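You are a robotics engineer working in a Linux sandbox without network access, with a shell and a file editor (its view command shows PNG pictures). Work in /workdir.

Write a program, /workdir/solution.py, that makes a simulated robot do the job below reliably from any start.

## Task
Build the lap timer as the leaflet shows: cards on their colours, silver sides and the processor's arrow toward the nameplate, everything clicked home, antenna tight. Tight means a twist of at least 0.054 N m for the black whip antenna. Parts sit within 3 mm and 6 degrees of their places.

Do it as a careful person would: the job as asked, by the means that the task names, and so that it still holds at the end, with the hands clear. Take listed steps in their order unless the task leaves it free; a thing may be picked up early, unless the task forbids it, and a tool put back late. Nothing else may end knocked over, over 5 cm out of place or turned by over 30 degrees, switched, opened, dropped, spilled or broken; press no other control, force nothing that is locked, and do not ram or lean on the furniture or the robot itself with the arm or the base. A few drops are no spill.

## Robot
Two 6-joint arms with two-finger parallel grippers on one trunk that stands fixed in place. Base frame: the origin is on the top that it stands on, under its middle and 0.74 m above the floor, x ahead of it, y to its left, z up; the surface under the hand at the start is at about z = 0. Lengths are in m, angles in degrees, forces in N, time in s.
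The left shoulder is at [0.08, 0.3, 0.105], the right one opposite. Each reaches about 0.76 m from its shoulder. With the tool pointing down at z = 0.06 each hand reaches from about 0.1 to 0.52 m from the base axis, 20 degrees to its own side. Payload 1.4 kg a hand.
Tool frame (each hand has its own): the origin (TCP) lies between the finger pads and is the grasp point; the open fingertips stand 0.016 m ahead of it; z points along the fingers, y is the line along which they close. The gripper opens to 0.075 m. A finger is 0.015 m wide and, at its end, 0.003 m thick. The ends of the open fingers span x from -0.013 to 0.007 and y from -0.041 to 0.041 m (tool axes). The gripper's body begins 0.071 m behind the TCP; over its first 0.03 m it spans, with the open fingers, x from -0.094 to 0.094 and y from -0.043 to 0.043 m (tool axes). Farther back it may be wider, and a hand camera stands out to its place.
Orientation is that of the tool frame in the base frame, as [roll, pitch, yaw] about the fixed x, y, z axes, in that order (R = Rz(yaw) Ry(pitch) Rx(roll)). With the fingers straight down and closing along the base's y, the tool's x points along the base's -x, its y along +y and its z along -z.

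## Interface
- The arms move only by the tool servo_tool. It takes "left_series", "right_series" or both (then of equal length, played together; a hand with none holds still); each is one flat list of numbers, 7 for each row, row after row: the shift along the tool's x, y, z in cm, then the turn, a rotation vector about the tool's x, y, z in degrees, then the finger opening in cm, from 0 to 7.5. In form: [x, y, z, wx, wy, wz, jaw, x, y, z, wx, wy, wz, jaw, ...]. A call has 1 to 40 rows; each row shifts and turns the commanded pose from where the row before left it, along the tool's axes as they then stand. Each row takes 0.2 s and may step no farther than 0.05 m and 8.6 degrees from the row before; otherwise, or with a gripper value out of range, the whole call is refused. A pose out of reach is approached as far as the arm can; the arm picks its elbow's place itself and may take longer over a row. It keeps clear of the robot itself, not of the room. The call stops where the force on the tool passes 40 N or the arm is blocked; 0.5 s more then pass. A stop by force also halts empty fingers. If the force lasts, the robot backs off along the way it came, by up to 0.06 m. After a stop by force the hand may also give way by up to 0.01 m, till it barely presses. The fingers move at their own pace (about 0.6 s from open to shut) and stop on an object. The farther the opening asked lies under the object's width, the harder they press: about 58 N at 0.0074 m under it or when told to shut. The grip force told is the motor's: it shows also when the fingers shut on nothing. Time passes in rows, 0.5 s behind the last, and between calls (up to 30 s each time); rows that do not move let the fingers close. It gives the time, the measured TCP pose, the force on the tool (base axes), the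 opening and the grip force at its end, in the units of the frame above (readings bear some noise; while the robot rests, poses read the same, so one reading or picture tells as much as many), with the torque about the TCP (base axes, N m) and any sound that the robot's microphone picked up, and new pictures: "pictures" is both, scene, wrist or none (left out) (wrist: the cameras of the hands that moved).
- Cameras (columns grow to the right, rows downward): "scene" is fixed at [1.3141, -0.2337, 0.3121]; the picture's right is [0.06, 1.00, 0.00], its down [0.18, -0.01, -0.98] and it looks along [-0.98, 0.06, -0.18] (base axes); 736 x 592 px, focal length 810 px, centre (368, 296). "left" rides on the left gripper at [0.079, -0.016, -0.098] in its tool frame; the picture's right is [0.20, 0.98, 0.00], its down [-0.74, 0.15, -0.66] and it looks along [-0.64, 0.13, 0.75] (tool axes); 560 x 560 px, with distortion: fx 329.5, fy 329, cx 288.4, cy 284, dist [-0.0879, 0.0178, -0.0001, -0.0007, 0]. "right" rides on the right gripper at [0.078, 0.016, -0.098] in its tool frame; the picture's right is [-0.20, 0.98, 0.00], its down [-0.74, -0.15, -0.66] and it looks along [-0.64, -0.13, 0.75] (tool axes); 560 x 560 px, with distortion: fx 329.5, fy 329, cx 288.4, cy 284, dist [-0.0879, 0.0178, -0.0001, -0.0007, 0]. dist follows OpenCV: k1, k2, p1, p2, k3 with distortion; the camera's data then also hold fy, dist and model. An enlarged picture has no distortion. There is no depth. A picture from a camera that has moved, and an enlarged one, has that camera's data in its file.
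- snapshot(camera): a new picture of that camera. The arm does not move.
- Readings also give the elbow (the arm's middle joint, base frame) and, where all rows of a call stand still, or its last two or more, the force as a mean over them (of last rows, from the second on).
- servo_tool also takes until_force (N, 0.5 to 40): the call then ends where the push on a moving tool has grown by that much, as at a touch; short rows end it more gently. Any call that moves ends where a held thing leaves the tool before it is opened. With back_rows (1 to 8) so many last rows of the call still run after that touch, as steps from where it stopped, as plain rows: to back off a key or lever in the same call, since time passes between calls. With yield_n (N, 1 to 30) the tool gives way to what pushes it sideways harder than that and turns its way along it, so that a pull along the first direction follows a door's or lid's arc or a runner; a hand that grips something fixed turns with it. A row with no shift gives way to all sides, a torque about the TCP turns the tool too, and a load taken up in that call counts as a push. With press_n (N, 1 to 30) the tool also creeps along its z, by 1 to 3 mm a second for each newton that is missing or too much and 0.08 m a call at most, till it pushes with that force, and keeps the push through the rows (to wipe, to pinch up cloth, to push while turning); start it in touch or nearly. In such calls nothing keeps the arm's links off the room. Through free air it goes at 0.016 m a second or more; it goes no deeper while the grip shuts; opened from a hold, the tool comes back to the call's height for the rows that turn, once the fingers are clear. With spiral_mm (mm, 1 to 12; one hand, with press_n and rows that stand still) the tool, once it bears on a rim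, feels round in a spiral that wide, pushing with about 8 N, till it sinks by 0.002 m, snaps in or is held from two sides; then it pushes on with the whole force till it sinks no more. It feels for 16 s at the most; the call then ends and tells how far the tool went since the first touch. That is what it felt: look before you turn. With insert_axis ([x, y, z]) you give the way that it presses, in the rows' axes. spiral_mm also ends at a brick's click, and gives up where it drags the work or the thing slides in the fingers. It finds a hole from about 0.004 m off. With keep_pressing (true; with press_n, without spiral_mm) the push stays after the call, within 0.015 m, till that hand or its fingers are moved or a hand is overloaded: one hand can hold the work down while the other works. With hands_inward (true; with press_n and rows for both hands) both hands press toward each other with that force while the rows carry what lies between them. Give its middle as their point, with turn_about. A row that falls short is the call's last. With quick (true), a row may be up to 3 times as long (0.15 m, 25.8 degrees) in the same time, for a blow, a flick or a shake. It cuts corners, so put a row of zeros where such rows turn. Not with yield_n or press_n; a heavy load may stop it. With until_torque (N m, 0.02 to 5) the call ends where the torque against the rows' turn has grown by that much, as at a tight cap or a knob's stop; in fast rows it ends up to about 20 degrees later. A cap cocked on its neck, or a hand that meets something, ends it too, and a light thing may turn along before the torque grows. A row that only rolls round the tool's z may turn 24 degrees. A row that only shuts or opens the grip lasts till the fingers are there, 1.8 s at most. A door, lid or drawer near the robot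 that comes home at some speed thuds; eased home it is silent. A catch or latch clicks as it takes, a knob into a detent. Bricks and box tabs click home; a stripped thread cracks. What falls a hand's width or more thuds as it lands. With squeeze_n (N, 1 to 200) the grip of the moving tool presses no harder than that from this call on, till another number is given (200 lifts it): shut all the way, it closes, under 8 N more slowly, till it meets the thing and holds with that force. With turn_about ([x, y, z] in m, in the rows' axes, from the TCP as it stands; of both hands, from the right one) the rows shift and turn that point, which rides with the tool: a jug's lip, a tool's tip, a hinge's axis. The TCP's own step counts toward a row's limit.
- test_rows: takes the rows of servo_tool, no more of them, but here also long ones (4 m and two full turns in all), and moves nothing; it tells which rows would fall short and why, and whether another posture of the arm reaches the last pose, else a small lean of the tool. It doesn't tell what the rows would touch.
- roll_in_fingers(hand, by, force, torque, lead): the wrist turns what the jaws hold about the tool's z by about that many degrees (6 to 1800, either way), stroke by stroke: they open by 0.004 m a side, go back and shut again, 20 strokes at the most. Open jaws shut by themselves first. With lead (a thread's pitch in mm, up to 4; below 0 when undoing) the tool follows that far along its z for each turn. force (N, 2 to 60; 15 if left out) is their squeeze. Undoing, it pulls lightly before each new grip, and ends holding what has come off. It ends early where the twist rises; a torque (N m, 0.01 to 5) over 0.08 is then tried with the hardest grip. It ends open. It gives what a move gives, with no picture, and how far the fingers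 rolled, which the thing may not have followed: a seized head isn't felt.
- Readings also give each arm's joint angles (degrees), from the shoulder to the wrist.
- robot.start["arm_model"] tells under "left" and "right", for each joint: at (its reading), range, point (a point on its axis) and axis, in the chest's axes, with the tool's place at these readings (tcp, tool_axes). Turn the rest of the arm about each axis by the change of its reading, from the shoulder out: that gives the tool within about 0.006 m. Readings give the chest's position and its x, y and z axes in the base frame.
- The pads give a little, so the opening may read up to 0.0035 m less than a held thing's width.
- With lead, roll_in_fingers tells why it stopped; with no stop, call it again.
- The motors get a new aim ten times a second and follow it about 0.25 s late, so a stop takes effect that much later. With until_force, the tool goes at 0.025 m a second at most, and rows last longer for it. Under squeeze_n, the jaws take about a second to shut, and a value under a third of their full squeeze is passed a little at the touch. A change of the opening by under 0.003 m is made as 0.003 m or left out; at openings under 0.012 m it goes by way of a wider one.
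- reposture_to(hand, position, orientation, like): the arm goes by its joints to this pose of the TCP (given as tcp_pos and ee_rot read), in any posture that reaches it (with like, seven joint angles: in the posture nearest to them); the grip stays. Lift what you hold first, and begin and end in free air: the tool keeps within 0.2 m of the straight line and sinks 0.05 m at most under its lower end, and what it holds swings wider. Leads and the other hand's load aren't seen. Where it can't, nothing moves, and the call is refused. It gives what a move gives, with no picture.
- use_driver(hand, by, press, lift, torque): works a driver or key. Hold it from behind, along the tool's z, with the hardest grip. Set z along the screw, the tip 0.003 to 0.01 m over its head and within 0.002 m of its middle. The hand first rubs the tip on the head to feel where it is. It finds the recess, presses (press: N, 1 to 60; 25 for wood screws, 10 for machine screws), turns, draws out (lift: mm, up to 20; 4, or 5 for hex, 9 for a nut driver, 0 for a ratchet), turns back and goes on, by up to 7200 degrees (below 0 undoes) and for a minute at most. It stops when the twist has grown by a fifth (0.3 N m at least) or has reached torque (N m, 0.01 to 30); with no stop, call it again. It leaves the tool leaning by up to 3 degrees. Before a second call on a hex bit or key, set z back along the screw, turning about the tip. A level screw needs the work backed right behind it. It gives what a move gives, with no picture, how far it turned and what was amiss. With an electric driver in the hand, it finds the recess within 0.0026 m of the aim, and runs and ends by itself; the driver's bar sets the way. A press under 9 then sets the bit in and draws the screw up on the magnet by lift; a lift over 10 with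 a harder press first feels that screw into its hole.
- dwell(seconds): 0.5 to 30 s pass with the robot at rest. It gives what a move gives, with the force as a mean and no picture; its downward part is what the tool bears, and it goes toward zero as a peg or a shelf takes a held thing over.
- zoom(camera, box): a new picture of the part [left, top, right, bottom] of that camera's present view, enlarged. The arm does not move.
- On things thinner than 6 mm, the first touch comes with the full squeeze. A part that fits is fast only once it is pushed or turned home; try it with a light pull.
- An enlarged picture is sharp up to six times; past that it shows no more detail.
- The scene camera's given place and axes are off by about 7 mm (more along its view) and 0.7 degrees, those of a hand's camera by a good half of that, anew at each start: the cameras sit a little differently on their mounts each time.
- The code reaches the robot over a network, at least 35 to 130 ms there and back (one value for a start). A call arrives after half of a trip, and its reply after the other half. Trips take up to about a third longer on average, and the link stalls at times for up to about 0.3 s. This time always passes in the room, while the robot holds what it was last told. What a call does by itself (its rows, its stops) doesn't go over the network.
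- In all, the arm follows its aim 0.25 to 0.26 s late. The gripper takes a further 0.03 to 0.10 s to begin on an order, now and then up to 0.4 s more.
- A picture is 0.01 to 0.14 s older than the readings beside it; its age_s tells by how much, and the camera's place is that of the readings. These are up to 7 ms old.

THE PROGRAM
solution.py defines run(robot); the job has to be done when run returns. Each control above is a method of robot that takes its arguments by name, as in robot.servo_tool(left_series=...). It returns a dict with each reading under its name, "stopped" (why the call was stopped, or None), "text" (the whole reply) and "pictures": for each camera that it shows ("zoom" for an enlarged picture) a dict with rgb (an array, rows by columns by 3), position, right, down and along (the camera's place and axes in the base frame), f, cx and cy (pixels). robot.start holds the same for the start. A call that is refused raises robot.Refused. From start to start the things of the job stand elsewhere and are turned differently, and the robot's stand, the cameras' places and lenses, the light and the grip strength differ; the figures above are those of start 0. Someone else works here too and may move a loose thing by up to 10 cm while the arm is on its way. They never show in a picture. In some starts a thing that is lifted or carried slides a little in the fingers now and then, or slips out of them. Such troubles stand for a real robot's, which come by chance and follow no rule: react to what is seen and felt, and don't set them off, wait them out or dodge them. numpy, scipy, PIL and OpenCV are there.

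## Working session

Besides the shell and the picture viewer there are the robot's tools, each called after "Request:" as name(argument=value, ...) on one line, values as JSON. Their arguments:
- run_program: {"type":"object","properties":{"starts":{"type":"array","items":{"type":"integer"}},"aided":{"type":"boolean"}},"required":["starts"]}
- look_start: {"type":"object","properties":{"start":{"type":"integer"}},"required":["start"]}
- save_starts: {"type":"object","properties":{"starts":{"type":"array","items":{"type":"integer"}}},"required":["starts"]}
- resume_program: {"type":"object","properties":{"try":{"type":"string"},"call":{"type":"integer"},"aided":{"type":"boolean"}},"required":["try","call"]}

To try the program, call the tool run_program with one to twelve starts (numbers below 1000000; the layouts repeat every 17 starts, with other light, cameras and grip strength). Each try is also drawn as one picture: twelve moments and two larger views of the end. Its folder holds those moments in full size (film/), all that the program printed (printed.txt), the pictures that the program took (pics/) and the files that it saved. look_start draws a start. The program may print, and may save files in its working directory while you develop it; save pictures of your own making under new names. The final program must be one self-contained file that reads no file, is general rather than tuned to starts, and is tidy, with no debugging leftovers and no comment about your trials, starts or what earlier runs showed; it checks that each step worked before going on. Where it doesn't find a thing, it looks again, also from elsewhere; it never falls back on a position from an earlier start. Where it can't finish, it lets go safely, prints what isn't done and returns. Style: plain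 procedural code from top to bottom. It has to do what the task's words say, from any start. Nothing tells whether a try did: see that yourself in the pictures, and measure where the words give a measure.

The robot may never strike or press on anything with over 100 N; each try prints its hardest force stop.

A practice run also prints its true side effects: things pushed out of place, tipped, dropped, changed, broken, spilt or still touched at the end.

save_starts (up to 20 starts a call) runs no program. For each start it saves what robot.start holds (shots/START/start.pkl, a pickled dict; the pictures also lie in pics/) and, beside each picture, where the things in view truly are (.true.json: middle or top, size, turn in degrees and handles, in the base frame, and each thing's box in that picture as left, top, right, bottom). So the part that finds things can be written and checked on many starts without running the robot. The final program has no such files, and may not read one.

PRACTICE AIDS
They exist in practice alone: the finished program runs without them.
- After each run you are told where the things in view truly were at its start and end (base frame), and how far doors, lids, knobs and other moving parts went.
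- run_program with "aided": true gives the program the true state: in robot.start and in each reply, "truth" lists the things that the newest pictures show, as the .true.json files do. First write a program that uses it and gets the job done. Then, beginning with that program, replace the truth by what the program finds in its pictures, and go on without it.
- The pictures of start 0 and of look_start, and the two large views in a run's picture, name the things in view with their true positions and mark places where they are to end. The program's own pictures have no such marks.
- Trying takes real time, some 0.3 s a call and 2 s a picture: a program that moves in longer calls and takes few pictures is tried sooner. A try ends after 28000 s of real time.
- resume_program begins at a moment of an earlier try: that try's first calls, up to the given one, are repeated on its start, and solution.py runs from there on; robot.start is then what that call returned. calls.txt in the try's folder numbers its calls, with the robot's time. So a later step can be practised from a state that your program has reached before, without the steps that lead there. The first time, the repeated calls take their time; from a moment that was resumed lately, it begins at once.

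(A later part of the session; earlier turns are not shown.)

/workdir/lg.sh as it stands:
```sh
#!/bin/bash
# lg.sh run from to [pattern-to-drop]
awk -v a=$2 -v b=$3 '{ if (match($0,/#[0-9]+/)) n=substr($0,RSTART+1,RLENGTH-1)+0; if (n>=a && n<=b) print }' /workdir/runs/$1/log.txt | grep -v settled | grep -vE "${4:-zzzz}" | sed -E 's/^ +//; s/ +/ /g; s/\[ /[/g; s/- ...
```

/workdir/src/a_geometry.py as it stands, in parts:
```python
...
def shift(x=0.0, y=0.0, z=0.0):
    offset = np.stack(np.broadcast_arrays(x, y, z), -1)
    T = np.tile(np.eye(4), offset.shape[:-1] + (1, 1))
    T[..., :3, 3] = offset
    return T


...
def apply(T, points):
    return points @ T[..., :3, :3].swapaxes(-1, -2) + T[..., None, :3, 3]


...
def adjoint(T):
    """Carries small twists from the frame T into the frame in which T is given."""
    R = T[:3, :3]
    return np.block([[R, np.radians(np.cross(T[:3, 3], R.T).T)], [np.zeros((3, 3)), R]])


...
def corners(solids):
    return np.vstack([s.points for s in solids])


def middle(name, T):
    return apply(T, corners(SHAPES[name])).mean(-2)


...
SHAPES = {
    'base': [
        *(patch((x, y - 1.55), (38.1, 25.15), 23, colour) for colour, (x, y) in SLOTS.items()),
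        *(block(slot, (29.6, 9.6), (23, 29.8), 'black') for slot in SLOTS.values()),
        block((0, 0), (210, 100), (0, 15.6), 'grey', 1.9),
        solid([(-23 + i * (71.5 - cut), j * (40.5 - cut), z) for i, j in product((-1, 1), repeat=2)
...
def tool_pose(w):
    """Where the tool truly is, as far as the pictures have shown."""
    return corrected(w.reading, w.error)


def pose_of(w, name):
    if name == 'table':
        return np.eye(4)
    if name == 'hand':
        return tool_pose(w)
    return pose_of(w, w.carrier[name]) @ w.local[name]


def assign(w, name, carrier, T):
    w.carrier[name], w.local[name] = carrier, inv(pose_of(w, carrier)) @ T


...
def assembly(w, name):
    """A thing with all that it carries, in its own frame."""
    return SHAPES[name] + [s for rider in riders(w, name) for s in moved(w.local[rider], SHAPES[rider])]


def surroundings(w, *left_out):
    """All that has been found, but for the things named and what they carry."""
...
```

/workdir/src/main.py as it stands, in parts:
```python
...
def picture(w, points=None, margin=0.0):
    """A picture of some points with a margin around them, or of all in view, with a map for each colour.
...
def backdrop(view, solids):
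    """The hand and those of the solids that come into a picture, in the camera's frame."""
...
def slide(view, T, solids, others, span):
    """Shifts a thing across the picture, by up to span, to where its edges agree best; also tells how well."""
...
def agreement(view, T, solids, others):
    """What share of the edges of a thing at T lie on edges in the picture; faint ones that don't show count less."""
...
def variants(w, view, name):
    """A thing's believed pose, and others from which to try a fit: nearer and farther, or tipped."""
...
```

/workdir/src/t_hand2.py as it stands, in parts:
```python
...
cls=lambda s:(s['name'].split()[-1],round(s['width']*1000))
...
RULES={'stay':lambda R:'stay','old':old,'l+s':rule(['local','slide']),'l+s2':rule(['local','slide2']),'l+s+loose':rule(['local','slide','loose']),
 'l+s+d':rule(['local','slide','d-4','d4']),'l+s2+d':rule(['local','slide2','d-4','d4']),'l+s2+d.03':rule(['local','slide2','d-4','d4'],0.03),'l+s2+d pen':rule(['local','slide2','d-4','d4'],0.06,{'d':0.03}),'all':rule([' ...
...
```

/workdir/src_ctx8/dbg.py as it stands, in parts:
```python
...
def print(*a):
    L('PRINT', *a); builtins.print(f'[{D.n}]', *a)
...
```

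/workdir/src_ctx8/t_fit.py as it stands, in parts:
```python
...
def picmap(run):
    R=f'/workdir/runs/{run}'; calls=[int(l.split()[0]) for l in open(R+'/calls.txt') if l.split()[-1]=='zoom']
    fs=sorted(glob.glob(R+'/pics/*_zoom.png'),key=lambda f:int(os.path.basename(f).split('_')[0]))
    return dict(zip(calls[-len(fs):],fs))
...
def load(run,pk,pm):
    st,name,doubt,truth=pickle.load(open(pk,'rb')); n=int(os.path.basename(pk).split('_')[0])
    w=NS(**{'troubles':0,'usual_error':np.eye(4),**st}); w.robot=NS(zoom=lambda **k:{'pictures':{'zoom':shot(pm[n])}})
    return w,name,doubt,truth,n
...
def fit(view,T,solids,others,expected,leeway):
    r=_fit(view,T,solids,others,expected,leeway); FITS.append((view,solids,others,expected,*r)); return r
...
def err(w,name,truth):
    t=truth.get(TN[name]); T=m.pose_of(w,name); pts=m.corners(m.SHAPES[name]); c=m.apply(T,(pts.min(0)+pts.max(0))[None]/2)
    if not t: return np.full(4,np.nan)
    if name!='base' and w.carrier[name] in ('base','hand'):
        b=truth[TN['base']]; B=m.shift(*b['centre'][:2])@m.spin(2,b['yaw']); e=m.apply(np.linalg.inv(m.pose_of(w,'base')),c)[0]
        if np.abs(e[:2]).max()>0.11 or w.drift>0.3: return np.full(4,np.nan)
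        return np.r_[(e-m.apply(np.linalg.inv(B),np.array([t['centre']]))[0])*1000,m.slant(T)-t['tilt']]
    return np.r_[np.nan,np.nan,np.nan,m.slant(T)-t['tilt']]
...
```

```bash
cd /workdir/src; cat >> t_hand2.py <<'EOF'
import sys
if len(sys.argv)>1:
  print('=====')
  for run in sorted({s['run'] for s in S}):
    for c in (('card',28),('card',8)):
      ss=[s for s in S if s['run']==run and cls(s)==c and np.nanmax(np.abs(s['R']['stay'][1][:3]))<7]
      if len(ss)>(0 if c[1]==28 else 2):
        print(run,c,len(ss),*(f"| {k} {np.nanmean([s['R'][RULES[k](s['R'])][1][:3] for s in ss],0)} {np.sqrt(np.nanmean([s['R'][RULES[k](s['R'])][1][1]**2 for s in ss])):.1f}" for k in (('old','l+s+loose','l+s+d','all') if c[1]==28 else ('old',))))
  print([(s['run'][-2:],s['n']) for s in S if np.nanmax(np.abs(s['R']['stay'][1][:3]))>=7])
EOF
python3 t_hand2.py x | sed -n '/=====/,$p'; cd ..; ./lg.sh 034_start64 440 602 '>travel|>let_go|look (card stand|parts|leaf)|^#[0-9]+ t' | cut -c1-175 | head -90
```

```text
=====
032_start51 ('card', 8) 4 | old [-0.54  0.72  0.21] 0.8
032_start52 ('card', 8) 6 | old [-0.17  0.63 -0.05] 0.7
032_start53 ('card', 8) 5 | old [-0.22  0.1  -0.19] 0.2
032_start54 ('card', 8) 4 | old [-0.06 -0.16  0.08] 0.3
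032_start55 ('card', 28) 33 | old [-0.43 -0.17  1.07] 0.7 | l+s+loose [-0.43 -0.16  1.07] 0.7 | l+s+d [-0.43 -0.21  1.1 ] 0.9 | all [-0.43 -0.2   1.1 ] 0.9
032_start56 ('card', 28) 6 | old [ 0.69 -0.01  0.4 ] 0.6 | l+s+loose [ 0.69 -0.01  0.4 ] 0.6 | l+s+d [ 0.72  0.26 -0.04] 0.7 | all [ 0.72  0.26 -0.04] 0.7
032_start56 ('card', 8) 4 | old [ 0.18 -0.39  0.06] 0.6
032_start57 ('card', 8) 7 | old [-0.14 -0.32  0.24] 0.5
032_start58 ('card', 8) 4 | old [ 0.09  0.15 -0.32] 0.2
032_start59 ('card', 28) 8 | old [ 0.16 -1.45 -1.38] 1.5 | l+s+loose [ 0.27 -1.06 -0.91] 1.1 | l+s+d [ 0.69  0.27 -0.13] 1.6 | all [ 0.69  0.27 -0.13] 1.6
032_start59 ('card', 8) 3 | old [ 0.06 -0.95 -0.22] 1.0
032_start62 ('card', 8) 6 | old [-0.16 -0.26 -0.12] 0.9
032_start63 ('card', 8) 6 | old [ 0.05 -0.08  0.03] 0.3
032_start67 ('card', 8) 5 | old [-0.15 -0.53 -0.12] 0.7
034_start60 ('card', 8) 4 | old [ 0.32  0.65 -0.18] 0.7
034_start61 ('card', 8) 4 | old [-0.8   0.1   0.02] 0.3
034_start62 ('card', 8) 5 | old [ 0.63 -0.82  0.08] 0.9
034_start64 ('card', 28) 90 | old [ 0.07 -0.11  0.27] 1.9 | l+s+loose [ 0.11 -0.01 -0.18] 1.7 | l+s+d [ 0.12  0.35 -0.35] 1.4 | all [ 0.12  0.31 -0.35] 1.5
034_start66 ('card', 8) 5 | old [-0.19  0.08 -0.06] 0.4
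034_start69 ('card', 8) 4 | old [ 0.13 -0.07 -0.54] 0.4
034_start75 ('card', 8) 5 | old [-0.08 -0.4   0.25] 0.9
034_start76 ('card', 28) 6 | old [0.45 0.02 0.4 ] 0.3 | l+s+loose [0.47 0.02 0.31] 0.5 | l+s+d [0.45 0.02 0.4 ] 0.3 | all [0.45 0.02 0.4 ] 0.3
034_start76 ('card', 8) 4 | old [-0.14  0.07 -0.04] 0.1
034_start77 ('card', 8) 4 | old [-0.09  0.14 -0.6 ] 0.5
034_start78 ('card', 8) 5 | old [-0.55  0.46  0.2 ] 0.5
034_start81 ('card', 28) 59 | old [0.75 0.92 0.26] 1.7 | l+s+loose [0.9  1.29 0.23] 1.8 | l+s+d [0.9  1.3  0.15] 1.9 | all [0.75 1.01 0.14] 1.7
034_start83 ('card', 8) 4 | old [-0.15 -0.73  0.43] 0.8
[('64', 569), ('64', 581), ('64', 582), ('64', 591), ('58', 205)]
#440 look blue card d2 dr0.15 q 0.43 0.43 0.43 0.43 0.31 0.43 0.32 FAIL [0 0 0 0 0 0] | err [-9.9 26.2 16 ] yaw 1.2 tilt 0.0/105
#441 look blue card d6 dr0.15 q 0.41 0.50 0.48 0.47 0.50 0.44 0.52 OK [-0.4 3.6 19.2 -4.6 -0.7 -0.4] | err [-8.1 22.5 34.8] yaw 0.8 tilt 4.7/105
>move_part ('blue card', True) @441
>plan_move blue card 
grasp [0 -2.6 39.7] lean 15 z[0 2.6 -9.7] w28 -> base (-24,19,24 h0 s0)
>grip blue card 
#442 t461 2r [2.4 1.2 -37.4 -5.9 -0.9 -0.4] j44 -> (421,-175,120 h110 s174) g44.1 F[7.2 2.3 3 ] Mz-0.03 sl15 
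#443 t462 3r [4.5 1.7 -27.2 -0.2 -15.5 0.7] j44 -> (420,-171,147 h107 s167) g44.1 F[4.4 0.5 0.8] Mz0.10 sl9 
#444 t464 2r [9.4 -0.8 36.6 6.1 0 -1.3] j44 -> (420,-170,112 h109 s168) g44.1 F[0.3 0.2 1.5] Mz0.04 sl9 
#445 t464 2r [0.8 1.2 3.3 0.5 0.1 0.2] j44 -> (420,-170,109 h109 s168) g44.1 F[-0.6 -0.6 0.6] Mz0.02 sl8 
#447 look blue card d2 dr0.15 q 0.49 0.49 0.48 0.47 0.45 0.47 0.41 OK [-0.3 -0.2 0.8 -1.2 -0.4 -0.4] | err [-7.7 23 35.4] yaw 0.6 tilt 6.0/105
#448 t466 3r [0.7 1.2 21 0.6 1.1 0.1] j44 -> (422,-173,88 h109 s168) g44.1 F[-2.5 -0.8 -0.3] Mz-0.04 sl12 
#449 look blue card d1 dr0.25 q 0.32 0.36 0.48 0.46 0.53 0.46 0.48 FAIL [0 0 0 0 0 0] | err [-7.7 23 35.4] yaw 0.6 tilt 6.0/105
#451 look blue card d2 dr0.15 q 0.33 0.50 0.49 0.47 0.49 0.47 0.47 OK [-0.6 0 -2.8 1.9 -0.5 -0.4] | err [-7.7 22.3 33.4] yaw 0.0 tilt 4.3/105
>close_in blue card 
#452 t469 5r [2 0.5 24.6 0.6 -1.6 0.4] j44 -> (423,-175,65 h108 s168) g44.1 F[2.3 0.9 1.1] Mz0.01 sl17 
#453 look blue card d1 dr0.25 q 0.29 0.39 0.47 0.49 0.48 0.46 0.49 FAIL [0 0 0 0 0 0] | err [-7.7 22.3 33.4] yaw 0.0 tilt 4.3/105
#455 look blue card d2 dr0.15 q 0.28 0.29 0.47 0.48 0.30 0.47 0.32 FAIL [0 0 0 0 0 0] | err [-8.3 22.1 33.4] yaw 0.0 tilt 4.3/105
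#456 look blue card d6 dr0.15 q 0.29 0.49 0.49 0.46 0.47 0.47 0.41 OK [-0.3 0.8 -14.8 3.4 -0.9 -1 ] | err [-8.4 23.4 19 ] yaw -0.9 tilt 2.7/105
#457 t472 3r [4.9 0.5 15.2 1.2 -4.4 0.8] j44 -> (423,-176,49 h108 s163) g44.1 F[-0.2 -0.7 -0.3] Mz0.01 sl17 
#458 look blue card d1 dr0.30 q 0.23 0.26 0.36 0.35 0.29 0.36 0.32 FAIL [0 0 0 0 0 0] | err [-8.4 23.4 19 ] yaw -0.9 tilt 2.7/105
#460 look blue card d2 dr0.15 q 0.22 0.23 0.30 0.38 0.33 0.37 0.44 FAIL [0 0 0 0 0 0] | err [-8.8 24.8 19 ] yaw -0.7 tilt 2.7/105
#461 look blue card d6 dr0.15 q 0.31 0.30 0.25 0.28 0.30 0.24 0.33 FAIL [0 0 0 0 0 0] | err [-8.8 24.8 19 ] yaw -0.7 tilt 2.7/105
PRINT blue card: the blue card is not where it was
>back_off 
#462 t474 1r [0 0 0 0 0 0] j44 -> (423,-176,49 h108 s163) g44.1 F[0.6 0 1.1] Mz-0.01 sl17 
#463 t475 4r [-0.7 0.1 -18 0 0 0 ] j44 -> (422,-170,64 h108 s163) g44.1 F[-2.5 -0.5 0.2] Mz0.01 sl13 
#464 t476 3r [-4 -0.6 -23.5 0 0 0 ] j44 -> (422,-166,88 h108 s163) g44.1 F[-1.1 -1.2 -1 ] Mz0.00 sl8 
>search @464
#465 t478 2r [-11.2 -1.3 -36.7 -5.7 0.5 1.7] j0 -> (421,-166,124 h106 s163) g0.0 F[1.2 0.2 0.2] Mz-0.02 sl8 
#466 t482 16r [77.6 -73.2 -139.7 -24.9 -2.2 -100.4] j0 -> (284,-176,235 h-150 s158) g0.0 F[0.5 1 1.3] Mz-0.08 sl9 
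#467 t482 2r [1.5 0.6 0 -0.2 0.2 -0.5] j0 -> (282,-178,234 h-149 s158) g0.0 F[0.9 0.4 0.9] Mz0.00 sl9 
#469 look base d4 dr0.15 q 0.83 OK [1.2 0.2 -1.4 0 0.1 -0.1] | err [-3.7 -0.5 -0.1] yaw 0.7 tilt 0.0/0
#472 find blue card q 0.00 0.72 0.00 0.00 FOUND (309,-125,1 h21 s6) | err [-118.7 73.3 9.7] yaw -175.8 tilt 6.4/105
>move_part ('blue card', True) @472
>plan_move blue card 
grasp [0 4.1 43.5] lean 15 z[0 -2.6 -9.7] w28 -> base (-24,19,24 h0 s0)
>grip blue card 
#473 t489 18r [17.1 56.6 122.1 14.4 2.7 97.4] j44 -> (307,-119,120 h111 s167) g43.8 F[0.2 -0.2 1.7] Mz0.04 sl16 
#474 t490 2r [4.6 -3.1 33.1 5.8 -1.6 -0.7] j44 -> (308,-120,85 h112 s169) g43.8 F[-3.4 -3.5 -1.8] Mz0.03 sl16 
#475 t491 2r [0.1 1.1 -1.3 0.2 0.1 0 ] j44 -> (309,-120,85 h112 s169) g43.8 F[-0.9 -1.4 -0.7] Mz0.07 sl16 
#476 look blue card d5 dr1.00 q 0.12 0.52 0.55 0.54 0.00 0.22 0.52 OK [0.8 5.6 -3.3 -1.9 1.9 0.6] | err [-118.8 76.5 9.5] yaw -175.0 tilt 4.1/105
#477 t492 4r [9.7 1.4 22.6 1.7 -1.7 -1.1] j44 -> (310,-113,63 h113 s168) g43.8 F[-0.1 -0.5 -0.1] Mz0.03 sl15 
#478 look blue card d1 dr0.74 q 0.58 0.59 0.56 0.13 0.26 0.12 0.22 OK [0.5 1 -1 -0.1 0.3 0 ] | err [-118.7 76.7 9.5] yaw -175.0 tilt 3.9/105
>close_in blue card 
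#479 t494 5r [0.8 -0.6 24.7 0.2 -0.3 0.1] j44 -> (312,-115,40 h112 s168) g43.8 F[-0.9 0.4 1.6] Mz-0.02 sl15 
#480 look blue card d1 dr0.54 q 0.56 0.56 0.51 0.13 0.56 0.09 0.20 OK [0.5 0 -0.1 -0.1 0 -0.2] | err [-118.7 76.7 9.5] yaw -175.2 tilt 3.9/105
#481 t496 2r [-0.9 -0.5 2.2 0.2 -0.4 0 ] j44 -> (312,-115,40 h112 s168) g43.8 F[-0.1 -0.5 1.6] Mz-0.01 sl15 
#482 look blue card d1 dr0.33 q 0.53 0.53 0.53 0.54 0.61 0.09 0.10 OK [-0.2 0.2 -0.1 -0.1 0.1 -0.1] | err [-118.7 76.8 9.5] yaw -175.3 tilt 3.8/105
#483 t497 2r [-0.8 -0.4 2.2 0.4 -0.4 -0.1] j44 -> (312,-115,40 h112 s167) g43.8 F[-1.4 -0.7 3.2] Mz-0.01 sl15 
#484 look blue card d1 dr0.21 q 0.56 0.56 0.54 0.56 0.58 0.08 0.10 OK [0.3 0 0 -0.1 0.1 -0.1] | err [-118.6 76.8 9.5] yaw -175.4 tilt 3.7/105
#485 t499 1r [0 0 0 0 0 0] j0 -> (311,-116,40 h113 s168) g0.0 F[-1.6 -0.3 3.1] Mz0.01 sl15 
PRINT blue card: the fingers have not closed on the blue card as they should
>back_off 
#486 t500 1r [0 0 0 0 0 0] j14 -> (313,-116,40 h112 s167) g13.9 F[-1.2 -0.9 2.8] Mz-0.01 sl15 
#487 t501 4r [-0.4 0.2 -18 0 0 0 ] j14 -> (312,-115,52 h112 s167) g13.9 F[-0.2 -0.5 -0.8] Mz0.07 sl15 
#488 t502 3r [-3 0.1 -23.7 0 0 0 ] j14 -> (310,-114,72 h112 s167) g13.9 F[1.4 -0.3 -0.6] Mz0.05 sl14 
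>move_part ('blue card', True) @488
>plan_move blue card 
grasp [0 0 40] lean 0 z[0 0 -10] w28 -> base (-24,19,24 h0 s0)
>grip blue card 
#489 t504 3r [-15.6 -52.3 -17.2 -3.8 0.8 0.9] j44 -> (268,-143,95 h112 s167) g44.1 F[2.8 0.9 0.6] Mz0.06 sl14 
#490 t510 30r [-41.8 -76.1 -11.4 -11.2 -1.9 -179.5] j44 -> (312,-124,111 h-68 s172) g44.1 F[-0.9 -1.4 -1.4] Mz-0.01 sl23 
#491 t511 2r [-0.6 -2.1 28.7 -5.8 1.5 -0.2] j44 -> (316,-119,83 h-67 s177) g44.1 F[-3.1 -1.5 -1.6] Mz-0.01 sl22 
#492 t512 2r [1.4 1.5 0.5 0 0.1 0.5] j44 -> (316,-119,83 h-68 s178) g44.1 F[0.8 0.1 0.1] Mz0.01 sl22 
#493 look blue card d5 dr1.00 q 0.00 0.61 0.68 0.66 0.77 OK [5.4 -17.5 6 19.6 -0.1 -0.1] | err [-111.9 66 12.6] yaw -175.5 tilt 23.3/105
#494 t514 6r [41.1 -0.9 19.3 -0.2 -19.7 0.5] j44 -> (333,-152,58 h-68 s158) g44.1 F[1.8 0.8 1.6] Mz0.00 sl28 
#495 look blue card d1 dr1.00 q 0.39 0.40 0.41 0.00 0.42 0.20 0.10 FAIL [0 0 0 0 0 0] | err [-111.9 66 12.6] yaw -175.5 tilt 23.3/105
#496 look blue card d5 dr1.00 q 0.41 0.39 0.40 0.40 0.38 0.20 0.08 FAIL [0 0 0 0 0 0] | err [-111.9 66 12.6] yaw -175.5 tilt 23.3/105
#497 look blue card d15 dr1.00 q 0.37 0.32 0.00 0.00 0.00 0.00 0.12 FAIL [0 0 0 0 0 0] | err [-111.9 66 12.6] yaw -175.5 tilt 23.3/105
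PRINT blue card: the blue card is not where it was
>back_off 
#498 t516 1r [0 0 0 0 0 0] j44 -> (333,-152,58 h-68 s158) g44.1 F[0.7 1.1 1.1] Mz0.01 sl28 
#499 t517 4r [0.7 0.1 -18 0 0 0 ] j44 -> (334,-160,70 h-68 s158) g44.1 F[0.2 0.5 -0.9] Mz-0.02 sl24 
#500 t518 3r [-3.9 0 -23.2 0 0 0 ] j44 -> (335,-165,93 h-68 s158) g44.1 F[-0.3 0.9 -1.4] Mz-0.03 sl19 
>search @500
#501 t520 3r [-5.9 54.5 -16.6 3.7 0 -1.5] j0 -> (287,-183,111 h-66 s158) g0.0 F[4.7 0.7 3.7] Mz0.04 sl19 
#502 t523 15r [-39 6.6 -117.7 23.4 3.6 78.8] j0 -> (280,-182,233 h-149 s158) g0.0 F[-3 -3.6 -6.2] Mz0.06 sl8 
#503 t524 2r [-5.1 2.9 0.8 0.2 -0.1 0 ] j0 -> (283,-177,234 h-150 s158) g0.0 F[-2.6 -2.3 -4.5] Mz0.12 sl8 
#505 look base d4 dr0.15 q 0.82 OK [-0.6 -0.3 -1.1 0 0.2 -0.1] | err [-3.8 -0.2 -0.1] yaw 0.6 tilt 0.0/0
#508 find blue card q 0.00 0.00 0.71 0.00 FOUND (309,-125,1 h21 s6) | err [-118.9 73.5 9.9] yaw -175.7 tilt 5.8/105
>move_part ('blue card', True) @508
>plan_move blue card 
grasp [0 4.1 43.5] lean 15 z[0 -2.6 -9.7] w28 -> base (-24,19,24 h0 s0)
>grip blue card 
#509 t530 18r [17.7 56.5 121.8 14.9 2.5 97 ] j44 -> (312,-117,121 h110 s167) g43.5 F[3.5 1.8 2.8] Mz0.10 sl15 
#510 t531 1r [4.8 -8.5 32.9 6.1 -1.5 -1.4] j44 -> (306,-120,88 h112 s168) g43.5 F[-1.6 -0.4 0.1] Mz-0.02 sl15 
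#511 t532 2r [-0.3 3.1 0.9 0.3 0 0 ] j44 -> (308,-120,85 h111 s168) g43.5 F[-6.1 -3 -2.2] Mz0.08 sl15 
#512 look blue card d5 dr1.00 q 0.12 0.53 0.00 0.55 0.00 0.51 0.41 OK [0.8 5.4 -3.3 -1.7 1.8 0.3] | err [-119 76.7 9.7] yaw -175.3 tilt 3.7/105
#513 t534 3r [8.9 2.2 21.9 1.3 -1.6 -0.9] j44 -> (311,-114,66 h112 s167) g43.5 F[1 0 0.9] Mz0.02 sl15 
```

```bash
cd /workdir/src; cat > t_chain.py <<'EOF'
"""sequential replay of in-hand measurements under several rules: t_chain.py run wide|rest"""
import sys,glob,pickle,os,numpy as np,cv2
cv2.setNumThreads(1)
import t_fit as F, main as m
from numpy.linalg import inv,norm
def make(always,expect_slid,depths,pen,sig,centre,stay=0.06):
    def measure(w,view,name,doubt,first):
        if first and centre:
            g=w.local[name]; ax=inv(g)[:3,1]; pts=m.corners(m.SHAPES[name][:2]); c=m.apply(g,((pts.min(0)+pts.max(0))/2)[None])[0]
            if 'card' in name and w.width>0.02: w.local[name]=m.shift(0,-c[1])@g
        T,solids=m.pose_of(w,name),m.assembly(w,name); others=m.backdrop(view,m.surroundings(w,name))
        lee=m.adjoint(inv(T)@m.tool_pose(w))*np.array(sig)*doubt
        R=[m.fit(view,T,solids,others,T,lee),(T,m.agreement(view,T,solids,others)+stay)]
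        def near(start,expected,le,b):
            s,_=m.slide(view,start,solids,others,2.5*doubt); s,q=m.fit(view,s,solids,others,s if expected is None else expected,le); R.append((s,q+b))
        if always or R[0][1]<0.75: near(T,None if expect_slid else T,lee,0)
        ray=m.middle(name,T)-view.camera[:3,3]; ray/=norm(ray)
        for d in depths:
            if max(q for _,q in R)<0.9: near(m.shift(*ray*d/1000)@T,None,lee,-pen)
        for st in m.variants(w,view,name):
            if max(q for _,q in R)<0.65: near(st,st,4*lee,-0.1)
        s,q=max(R,key=lambda r:r[1])
        if q>=0.45: m.assign(w,name,'hand',s)
        return q
    return measure
S0=[1,.5,1,300,1500,300]; S1=[.5,.7,1,300,1000,300]
RULES={'old':make(0,0,(),0,S0,0),'slid':make(1,1,(),0,S0,0),'slid+d':make(1,1,(-4,4),0.03,S0,0),'slid+d3':make(1,1,(-3,3),0.0,S0,0),'tight':make(1,0,(),0,S1,1),'tight+d':make(1,0,(-4,4),0.03,S1,1)}
def job(run,kind):
    pm=F.picmap(run); out=[]; chain={}; last={}
    for pk in sorted(glob.glob(f'/workdir/runs/{run}/st/*.pkl'),key=lambda f:int(os.path.basename(f).split('_')[0])):
        b=os.path.basename(pk).split('_')[1]
        if b[0]=='f' or b[:4] in ('base','leaf','part') or b.startswith('card st'): continue
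        w,name,doubt,truth,n=F.load(run,pk,pm)
        if w.carrier[name]!='hand': chain.pop(name,0); continue
        wide='card' in name and w.width>0.02
        if wide!=(kind=='wide') or name in('cover','yellow card','blue card') and not wide: continue
        first=name not in chain
        if first: chain[name]={k:w.local[name] for k in RULES}
        view=m.picture(w); R={}
        for k,f in RULES.items():
            w.local[name]=chain[name][k]; q=f(w,view,name,doubt,first); chain[name][k]=w.local[name]; R[k]=(q,F.err(w,name,truth))
        out.append(dict(run=run,n=n,name=name,width=w.width,R=R,first=first))
    return out
if len(sys.argv)>2: pickle.dump(job(*sys.argv[1:3]),open(f'/tmp/chain_{sys.argv[2]}_{sys.argv[1]}.pkl','wb'))
else:
    np.set_printoptions(precision=2,suppress=True,linewidth=200)
    S=[s for f in glob.glob(f'/tmp/chain_{sys.argv[1]}_*.pkl') for s in pickle.load(open(f,'rb'))]
    cls=lambda s:(s['name'].split()[-1],round(s['width']*1000),s['run'][-2:] if sys.argv[1]=='wide' else '')
    for c in sorted({cls(s) for s in S}):
        ss=[s for s in S if cls(s)==c and np.max(np.abs([e[1][:3] for e in s['R'].values()]))<12]; print(c,len(ss))
        for k in ss[0]['R'] if ss else ():
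            E=np.array([s['R'][k][1] for s in ss]); h=np.hypot(E[:,0],E[:,1])
            print(f'   {k:8s} rms',np.sqrt((E**2).mean(0)),'xy>1.5: %d >2.5: %d'%((h>1.5).sum(),(h>2.5).sum()),'q %.2f'%np.mean([s['R'][k][0] for s in ss]))
EOF
rm -f /tmp/chain_*; printf '%s\n' 034_start64 034_start81 032_start55 032_start56 032_start59 034_start76 | OMP_NUM_THREADS=1 timeout 560 xargs -P2 -I{} python3 t_chain.py {} wide; python3 t_chain.py wide
```

```text
('card', 28, '55') 26
   old      rms [ 0.45  5.95  4.58 28.26] xy>1.5: 11 >2.5: 11 q 0.75
   slid     rms [ 0.48  3.29  2.37 14.96] xy>1.5: 3 >2.5: 3 q 0.70
   slid+d   rms [ 0.47  3.3   2.36 14.95] xy>1.5: 3 >2.5: 3 q 0.70
   slid+d3  rms [ 0.6   3.38  2.51 14.97] xy>1.5: 5 >2.5: 4 q 0.72
   tight    rms [0.47 2.4  1.15 9.71] xy>1.5: 1 >2.5: 1 q 0.68
   tight+d  rms [0.46 2.52 1.42 9.72] xy>1.5: 5 >2.5: 1 q 0.69
('card', 28, '56') 6
   old      rms [0.75 0.51 0.6  0.79] xy>1.5: 0 >2.5: 0 q 0.82
   slid     rms [0.75 0.51 0.6  0.79] xy>1.5: 0 >2.5: 0 q 0.82
   slid+d   rms [0.75 0.51 0.6  0.79] xy>1.5: 0 >2.5: 0 q 0.82
   slid+d3  rms [0.76 0.43 0.5  0.91] xy>1.5: 0 >2.5: 0 q 0.83
   tight    rms [0.7  0.57 0.71 0.92] xy>1.5: 0 >2.5: 0 q 0.80
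   tight+d  rms [0.7  0.57 0.71 0.92] xy>1.5: 0 >2.5: 0 q 0.80
('card', 28, '59') 8
   old      rms [0.37 1.5  1.43 4.29] xy>1.5: 4 >2.5: 0 q 0.70
   slid     rms [0.39 0.82 0.39 0.27] xy>1.5: 0 >2.5: 0 q 0.71
   slid+d   rms [0.39 0.82 0.39 0.27] xy>1.5: 0 >2.5: 0 q 0.71
   slid+d3  rms [0.4  1.05 0.37 0.26] xy>1.5: 0 >2.5: 0 q 0.72
   tight    rms [0.47 0.8  0.38 0.35] xy>1.5: 0 >2.5: 0 q 0.74
   tight+d  rms [0.47 0.8  0.38 0.35] xy>1.5: 0 >2.5: 0 q 0.74
('card', 28, '64') 90
   old      rms [0.6  1.08 1.63 1.65] xy>1.5: 17 >2.5: 5 q 0.76
   slid     rms [0.62 0.93 1.67 0.72] xy>1.5: 14 >2.5: 3 q 0.74
   slid+d   rms [0.65 0.92 1.83 0.71] xy>1.5: 17 >2.5: 3 q 0.75
   slid+d3  rms [0.57 0.72 1.26 0.95] xy>1.5: 6 >2.5: 1 q 0.76
   tight    rms [0.54 1.06 1.13 1.89] xy>1.5: 16 >2.5: 3 q 0.76
   tight+d  rms [0.64 0.97 1.79 0.85] xy>1.5: 20 >2.5: 2 q 0.75
('card', 28, '76') 6
   old      rms [0.54 0.28 0.44 0.35] xy>1.5: 0 >2.5: 0 q 0.70
   slid     rms [0.54 0.28 0.44 0.35] xy>1.5: 0 >2.5: 0 q 0.70
   slid+d   rms [0.54 0.28 0.44 0.35] xy>1.5: 0 >2.5: 0 q 0.70
   slid+d3  rms [0.65 0.94 1.13 0.69] xy>1.5: 1 >2.5: 0 q 0.70
   tight    rms [0.54 0.28 0.43 0.34] xy>1.5: 0 >2.5: 0 q 0.70
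   tight+d  rms [0.54 0.28 0.43 0.34] xy>1.5: 0 >2.5: 0 q 0.70
('card', 28, '81') 56
   old      rms [1.99 3.56 1.04 7.83] xy>1.5: 22 >2.5: 9 q 0.76
   slid     rms [2.05 4.1  0.74 8.27] xy>1.5: 30 >2.5: 10 q 0.77
   slid+d   rms [2.01 4.11 1.49 8.3 ] xy>1.5: 21 >2.5: 10 q 0.77
   slid+d3  rms [1.1  1.25 1.45 3.24] xy>1.5: 20 >2.5: 6 q 0.79
   tight    rms [ 1.93  4.98  1.33 10.1 ] xy>1.5: 27 >2.5: 14 q 0.76
   tight+d  rms [ 1.92  4.94  1.77 10.05] xy>1.5: 24 >2.5: 14 q 0.76
```

```bash
cd /workdir/src; python3 - <<'EOF'
import pickle,numpy as np
for r in ('032_start55','034_start81'):
  print(r)
  for s in pickle.load(open(f'/tmp/chain_wide_{r}.pkl','rb')):
    if r[-2:]=='55' or s['n']>310 and s['n']<440: print(s['n'],s['name'][:3],'F' if s['first'] else ' ',*(f"| {q:.2f} {e[0]:4.1f} {e[1]:4.1f} {e[2]:4.1f} {e[3]:3.0f}" for k,(q,e) in s['R'].items() if k in ('old','slid','slid+d3','tight')))
EOF
```

```text
032_start55
92 red F | 0.83  nan  nan  nan nan | 0.83  nan  nan  nan nan | 0.83  nan  nan  nan nan | 0.74  nan  nan  nan nan
97 red   | 0.81 -0.1  0.3  1.9   2 | 0.81 -0.1  0.3  1.9   2 | 0.81 -0.1  0.3  1.9   2 | 0.71 -0.2 12.2  4.9  48
99 red   | 0.74 -0.2  0.6  0.6   2 | 0.74 -0.2  0.6  0.6   2 | 0.74 -0.2  0.6  0.6   2 | 0.79 -0.3 12.5  3.8  49
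101 red   | 0.75 -0.5  0.1  1.4   2 | 0.75 -0.5  0.1  1.4   2 | 0.75 -0.5  0.1  1.4   2 | 0.79 -0.5 12.0  4.6  49
103 red   | 0.76 -0.8  0.6  1.3   2 | 0.76 -0.8  0.6  1.3   2 | 0.76 -0.8  0.6  1.3   2 | 0.79 -0.7 12.5  4.3  49
105 red   | 0.72  0.0  0.1  0.8   2 | 0.72  0.0  0.1  0.8   2 | 0.72  0.0  0.7 -0.7  -0 | 0.80 -0.0 12.0  3.8  48
107 red   | 0.74 -0.6  0.3  1.2   2 | 0.74 -0.6  0.3  1.2   2 | 0.76 -0.6  0.9 -0.3  -0 | 0.79 -0.6 12.2  4.2  48
109 red   | 0.76 -0.7  0.2  1.3   2 | 0.76 -0.7  0.2  1.3   2 | 0.85 -0.7  0.7 -0.2  -0 | 0.79 -0.7 12.1  4.3  48
111 red   | 0.76 -0.1  0.6  1.3   2 | 0.76 -0.1  0.6  1.3   2 | 0.75 -0.1  1.1 -0.2  -0 | 0.79 -0.1 12.5  4.4  48
135 blu F | 0.79  nan  nan  nan nan | 0.85  nan  nan  nan nan | 0.85  nan  nan  nan nan | 0.79  nan  nan  nan nan
141 blu   | 0.79 -0.2  0.3  1.2   0 | 0.78 -0.2  0.9 -0.2  -0 | 0.78 -0.2  0.9 -0.2  -0 | 0.78 -0.3  0.6  0.9   0
143 blu   | 0.70 -0.3  0.6  1.3   2 | 0.73 -0.3  1.2 -0.1  -0 | 0.73 -0.3  1.2 -0.1  -0 | 0.68 -0.3  0.2  1.0   0
145 blu   | 0.74 -0.6  0.5  0.8   2 | 0.73 -0.6  1.1 -0.6   0 | 0.73 -0.6  1.1 -0.6   0 | 0.75 -0.6  0.1  0.5   0
147 blu   | 0.75 -0.4  0.1  1.3   2 | 0.70 -0.4  0.7 -0.1  -0 | 0.70 -0.4  0.7 -0.1  -0 | 0.73 -0.4  0.1  1.2   2
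149 blu   | 0.75  0.2  0.6  0.9   2 | 0.70  0.2  1.2 -0.5  -0 | 0.70  0.2  1.2 -0.5  -0 | 0.78  0.2  0.6  0.8   2
151 blu   | 0.72 -0.8  0.4  1.4  -2 | 0.63 -0.7  1.1 -0.3  -1 | 0.63 -0.7  1.1 -0.3  -1 | 0.73 -0.8  0.5  1.3  -3
153 blu   | 0.78 -0.9 -0.3  1.5  -3 | 0.72 -0.9  0.4 -0.2  -0 | 0.72 -0.9  0.4 -0.2  -0 | 0.78 -0.9 -0.2  1.4  -3
155 blu   | 0.75 -0.0 -0.4  1.5  -4 | 0.70  0.0  0.3 -0.2  -1 | 0.73 -0.1 -0.7  0.9  -1 | 0.76 -0.0 -0.3  1.4  -5
157 blu   | 0.75 -0.6 -0.2  1.4  -4 | 0.74 -0.5  0.6 -0.4  -0 | 0.76 -0.6 -0.5  0.7  -1 | 0.77 -0.5 -0.0  1.2  -4
181 yel F | 0.83  nan  nan  nan nan | 0.83  nan  nan  nan nan | 0.83  nan  nan  nan nan | 0.69  nan  nan  nan nan
186 yel   | 0.82  0.1  0.4  1.0  -3 | 0.82  0.1  0.4  1.0  -3 | 0.82  0.1  0.4  1.0  -3 | 0.70  0.2  1.0 -0.6   1
188 yel   | 0.71 -0.7 -0.1  1.3  -4 | 0.71 -0.7 -0.1  1.3  -4 | 0.71 -0.7 -0.1  1.3  -4 | 0.65 -0.6  0.5 -0.3  -0
190 yel   | 0.67 -0.2  0.3  1.3  -2 | 0.67 -0.2  0.3  1.3  -2 | 0.67 -0.2  0.3  1.3  -2 | 0.58 -0.1  0.9 -0.3   1
192 yel   | 0.64 -0.3  0.1  1.4  -2 | 0.64 -0.3  0.1  1.4  -2 | 0.64 -0.3  0.1  1.4  -2 | 0.60 -0.2  0.7 -0.2   1
194 yel   | 0.64 -0.5 -0.1  2.0  -2 | 0.64 -0.5 -0.1  2.0  -2 | 0.64 -0.5 -0.1  2.0  -2 | 0.62 -0.4  0.5  0.4   1
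196 yel   | 0.64  0.5  9.7  6.6  44 | 0.64  0.5  9.7  6.6  44 | 0.64  0.5  9.7  6.6  44 | 0.62 -0.1  0.4  0.1   1
198 yel   | 0.80  0.5  9.8  6.6  44 | 0.80  0.5  9.8  6.6  44 | 0.80  0.5  9.8  6.6  44 | 0.62 -0.1  0.5  0.1   1
200 yel   | 0.82 -0.2  9.2  6.7  44 | 0.82 -0.2  9.2  6.7  44 | 0.82 -0.2  9.2  6.7  44 | 0.63 -0.9 -0.1  0.2   0
226 gre F | 0.81  nan  nan  nan nan | 0.83  nan  nan  nan nan | 0.83  nan  nan  nan nan | 0.83  nan  nan  nan nan
232 gre   | 0.76  0.2  8.9  6.7  41 | 0.80 -0.3 -0.1 -0.2  -1 | 0.80 -0.3 -0.1 -0.2  -1 | 0.76 -0.2  0.1 -0.5  -0
234 gre   | 0.81 -0.1  9.6  6.7  43 | 0.65 -0.5  0.6 -0.3   0 | 0.65 -0.5  0.6 -0.3   0 | 0.65 -0.4  0.8 -0.6   0
236 gre   | 0.80  0.3  9.1  6.5  43 | 0.63 -0.1  0.2 -0.5  -0 | 0.63 -0.1  0.2 -0.5  -0 | 0.60 -0.0  0.4 -0.8  -0
238 gre   | 0.80 -0.5  9.4  7.1  43 | 0.69 -0.9  0.4  0.0  -0 | 0.71 -1.2 -0.8  1.4  -1 | 0.66 -0.9  0.6 -0.2  -0
240 gre   | 0.80  0.5  9.2  7.1  43 | 0.69 -0.0  0.3  0.0  -0 | 0.78 -0.3 -1.0  1.4  -1 | 0.66  0.1  0.5 -0.2  -0
242 gre   | 0.79  0.0  8.5  7.3  43 | 0.68 -0.5 -0.5  0.2  -0 | 0.78 -0.8 -1.7  1.6  -1 | 0.65 -0.4 -0.2 -0.1  -0
244 gre   | 0.79  0.5  9.0  7.2  43 | 0.61  0.1  0.1  0.1  -0 | 0.74 -0.2 -1.2  1.5  -2 | 0.60  0.1  0.3 -0.2  -0
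246 gre   | 0.81 -0.2  8.1  7.0  46 | 0.65 -0.7  0.0 -0.8   1 | 0.63 -1.7 -2.9  2.9  -0 | 0.62 -0.7  0.1 -0.9   1
034_start81
327 yel F | 0.78  nan  nan  nan nan | 0.78  nan  nan  nan nan | 0.78  nan  nan  nan nan | 0.78  nan  nan  nan nan
332 yel   | 0.82  2.3  2.3  0.5   0 | 0.81  2.2  2.4  0.8   0 | 0.80  2.1  2.4  1.0   0 | 0.81  2.2  2.4  0.8   0
334 yel   | 0.74  1.4 -0.8  0.5  11 | 0.75  1.6 -0.8 -0.1  11 | 0.75  1.6 -0.6  0.3  10 | 0.75  1.4 -1.2 -0.1  12
336 yel   | 0.68  1.0 -1.1  1.0  11 | 0.65  1.2 -1.1  0.3  10 | 0.78  0.9  0.6  3.4   7 | 0.66  1.0 -1.5  0.4  11
338 yel   | 0.68  1.2 -0.8  0.6  11 | 0.67  1.4 -0.9 -0.1  10 | 0.84  1.1  0.9  3.0   7 | 0.67  1.2 -1.2 -0.0  11
340 yel   | 0.67  1.4 -1.1  0.8  11 | 0.66  1.5 -1.1  0.1  10 | 0.85  1.2  0.6  3.2   8 | 0.65  1.4 -1.5  0.2  12
342 yel   | 0.68  1.2 -1.2  0.5  11 | 0.66  1.4 -1.2 -0.1  11 | 0.84  1.1  0.5  3.0   8 | 0.68  1.2 -1.6 -0.0  12
345 yel   | 0.65  1.5 -0.5  0.7  11 | 0.67  1.6 -0.5  0.0  10 | 0.83  1.3  1.2  3.2   8 | 0.66  1.5 -0.9  0.1  12
364 yel F | 0.73  0.2  1.8  0.6   0 | 0.72  0.2  1.8  0.7   0 | 0.73  0.5  2.2  0.1   1 | 0.70 -0.4  1.0  1.7   0
371 yel   | 0.82 -0.0 -0.3  0.1  -0 | 0.83  0.0 -0.2  0.1  -0 | 0.82 -0.1 -0.7 -0.5   0 | 0.74  0.3  0.7  1.2  -1
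373 yel   | 0.81  0.4 -0.1 -0.4   0 | 0.81  0.4 -0.1 -0.3   0 | 0.79  0.3 -0.6 -0.9   1 | 0.72  0.7  0.8  0.7   0
375 yel   | 0.78  0.5  0.5  0.2  -1 | 0.74  0.6  0.6  0.2  -0 | 0.73  0.4  0.0 -0.4  -0 | 0.79  0.9  1.5  1.3  -0
377 yel   | 0.86  0.6  0.6  0.2   0 | 0.87  0.6  0.6  0.2   0 | 0.87  0.5  0.1 -0.4   1 | 0.82  0.9  1.5  1.3   1
379 yel   | 0.88  0.1  0.5  0.2   0 | 0.88  0.1  0.5  0.3   0 | 0.88 -0.0  0.0 -0.3   1 | 0.80  0.4  1.5  1.3   1
381 yel   | 0.87  0.1  0.3  0.2   0 | 0.87  0.2  0.3  0.2   0 | 0.84  0.0 -0.2 -0.3   1 | 0.83  0.5  1.2  1.3   1
383 yel   | 0.82  0.2  0.0 -0.3  -1 | 0.84  0.3  0.1 -0.3  -1 | 0.82  0.1 -0.4 -0.9  -1 | 0.76  0.6  1.0  0.8  -0
385 yel   | 0.79  0.0  0.0 -0.2  -1 | 0.81  0.1  0.1 -0.1  -1 | 0.82 -0.1 -0.5 -0.7  -1 | 0.76  0.4  1.0  0.9  -0
407 gre F | 0.69  3.5 -1.2  0.7   2 | 0.72  3.7 -1.1  0.9   2 | 0.76  3.3 -1.7 -0.2   0 | 0.74  3.6 -1.2  0.7   2
414 gre   | 0.81  0.9  1.0 -0.6   0 | 0.85  0.9  1.1 -0.7   1 | 0.90  0.9  1.0 -0.5  -0 | 0.88  0.7  0.5  0.4  -1
416 gre   | 0.77  0.3  2.2 -0.6   1 | 0.76  0.3  2.2 -0.6   1 | 0.77  0.3  2.1 -0.5   0 | 0.75  0.1  1.4  0.9  -1
418 gre   | 0.80  0.2  1.8 -0.1   0 | 0.80  0.2  1.8 -0.1   0 | 0.83  0.2  1.7 -0.0   0 | 0.73  0.0  1.0  1.4  -0
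420 gre   | 0.78 -0.1  1.7 -0.2   0 | 0.78 -0.1  1.7 -0.2   0 | 0.78 -0.1  1.6 -0.1   0 | 0.73 -0.3  0.9  1.2  -0
422 gre   | 0.78 -0.1  1.6 -0.6   0 | 0.78 -0.1  1.6 -0.7   0 | 0.78 -0.1  1.5 -0.6   0 | 0.72 -0.3  0.8  0.8  -0
424 gre   | 0.76 -0.1  1.8 -0.2   1 | 0.75 -0.1  1.8 -0.2   1 | 0.78 -0.1  1.7 -0.2   1 | 0.66 -0.5  0.7  1.1   1
426 gre   | 0.82 -0.4  2.1  0.2   1 | 0.81 -0.4  2.1  0.2   1 | 0.82 -0.4  2.0  0.3   1 | 0.77 -0.7  1.0  1.5   1
```

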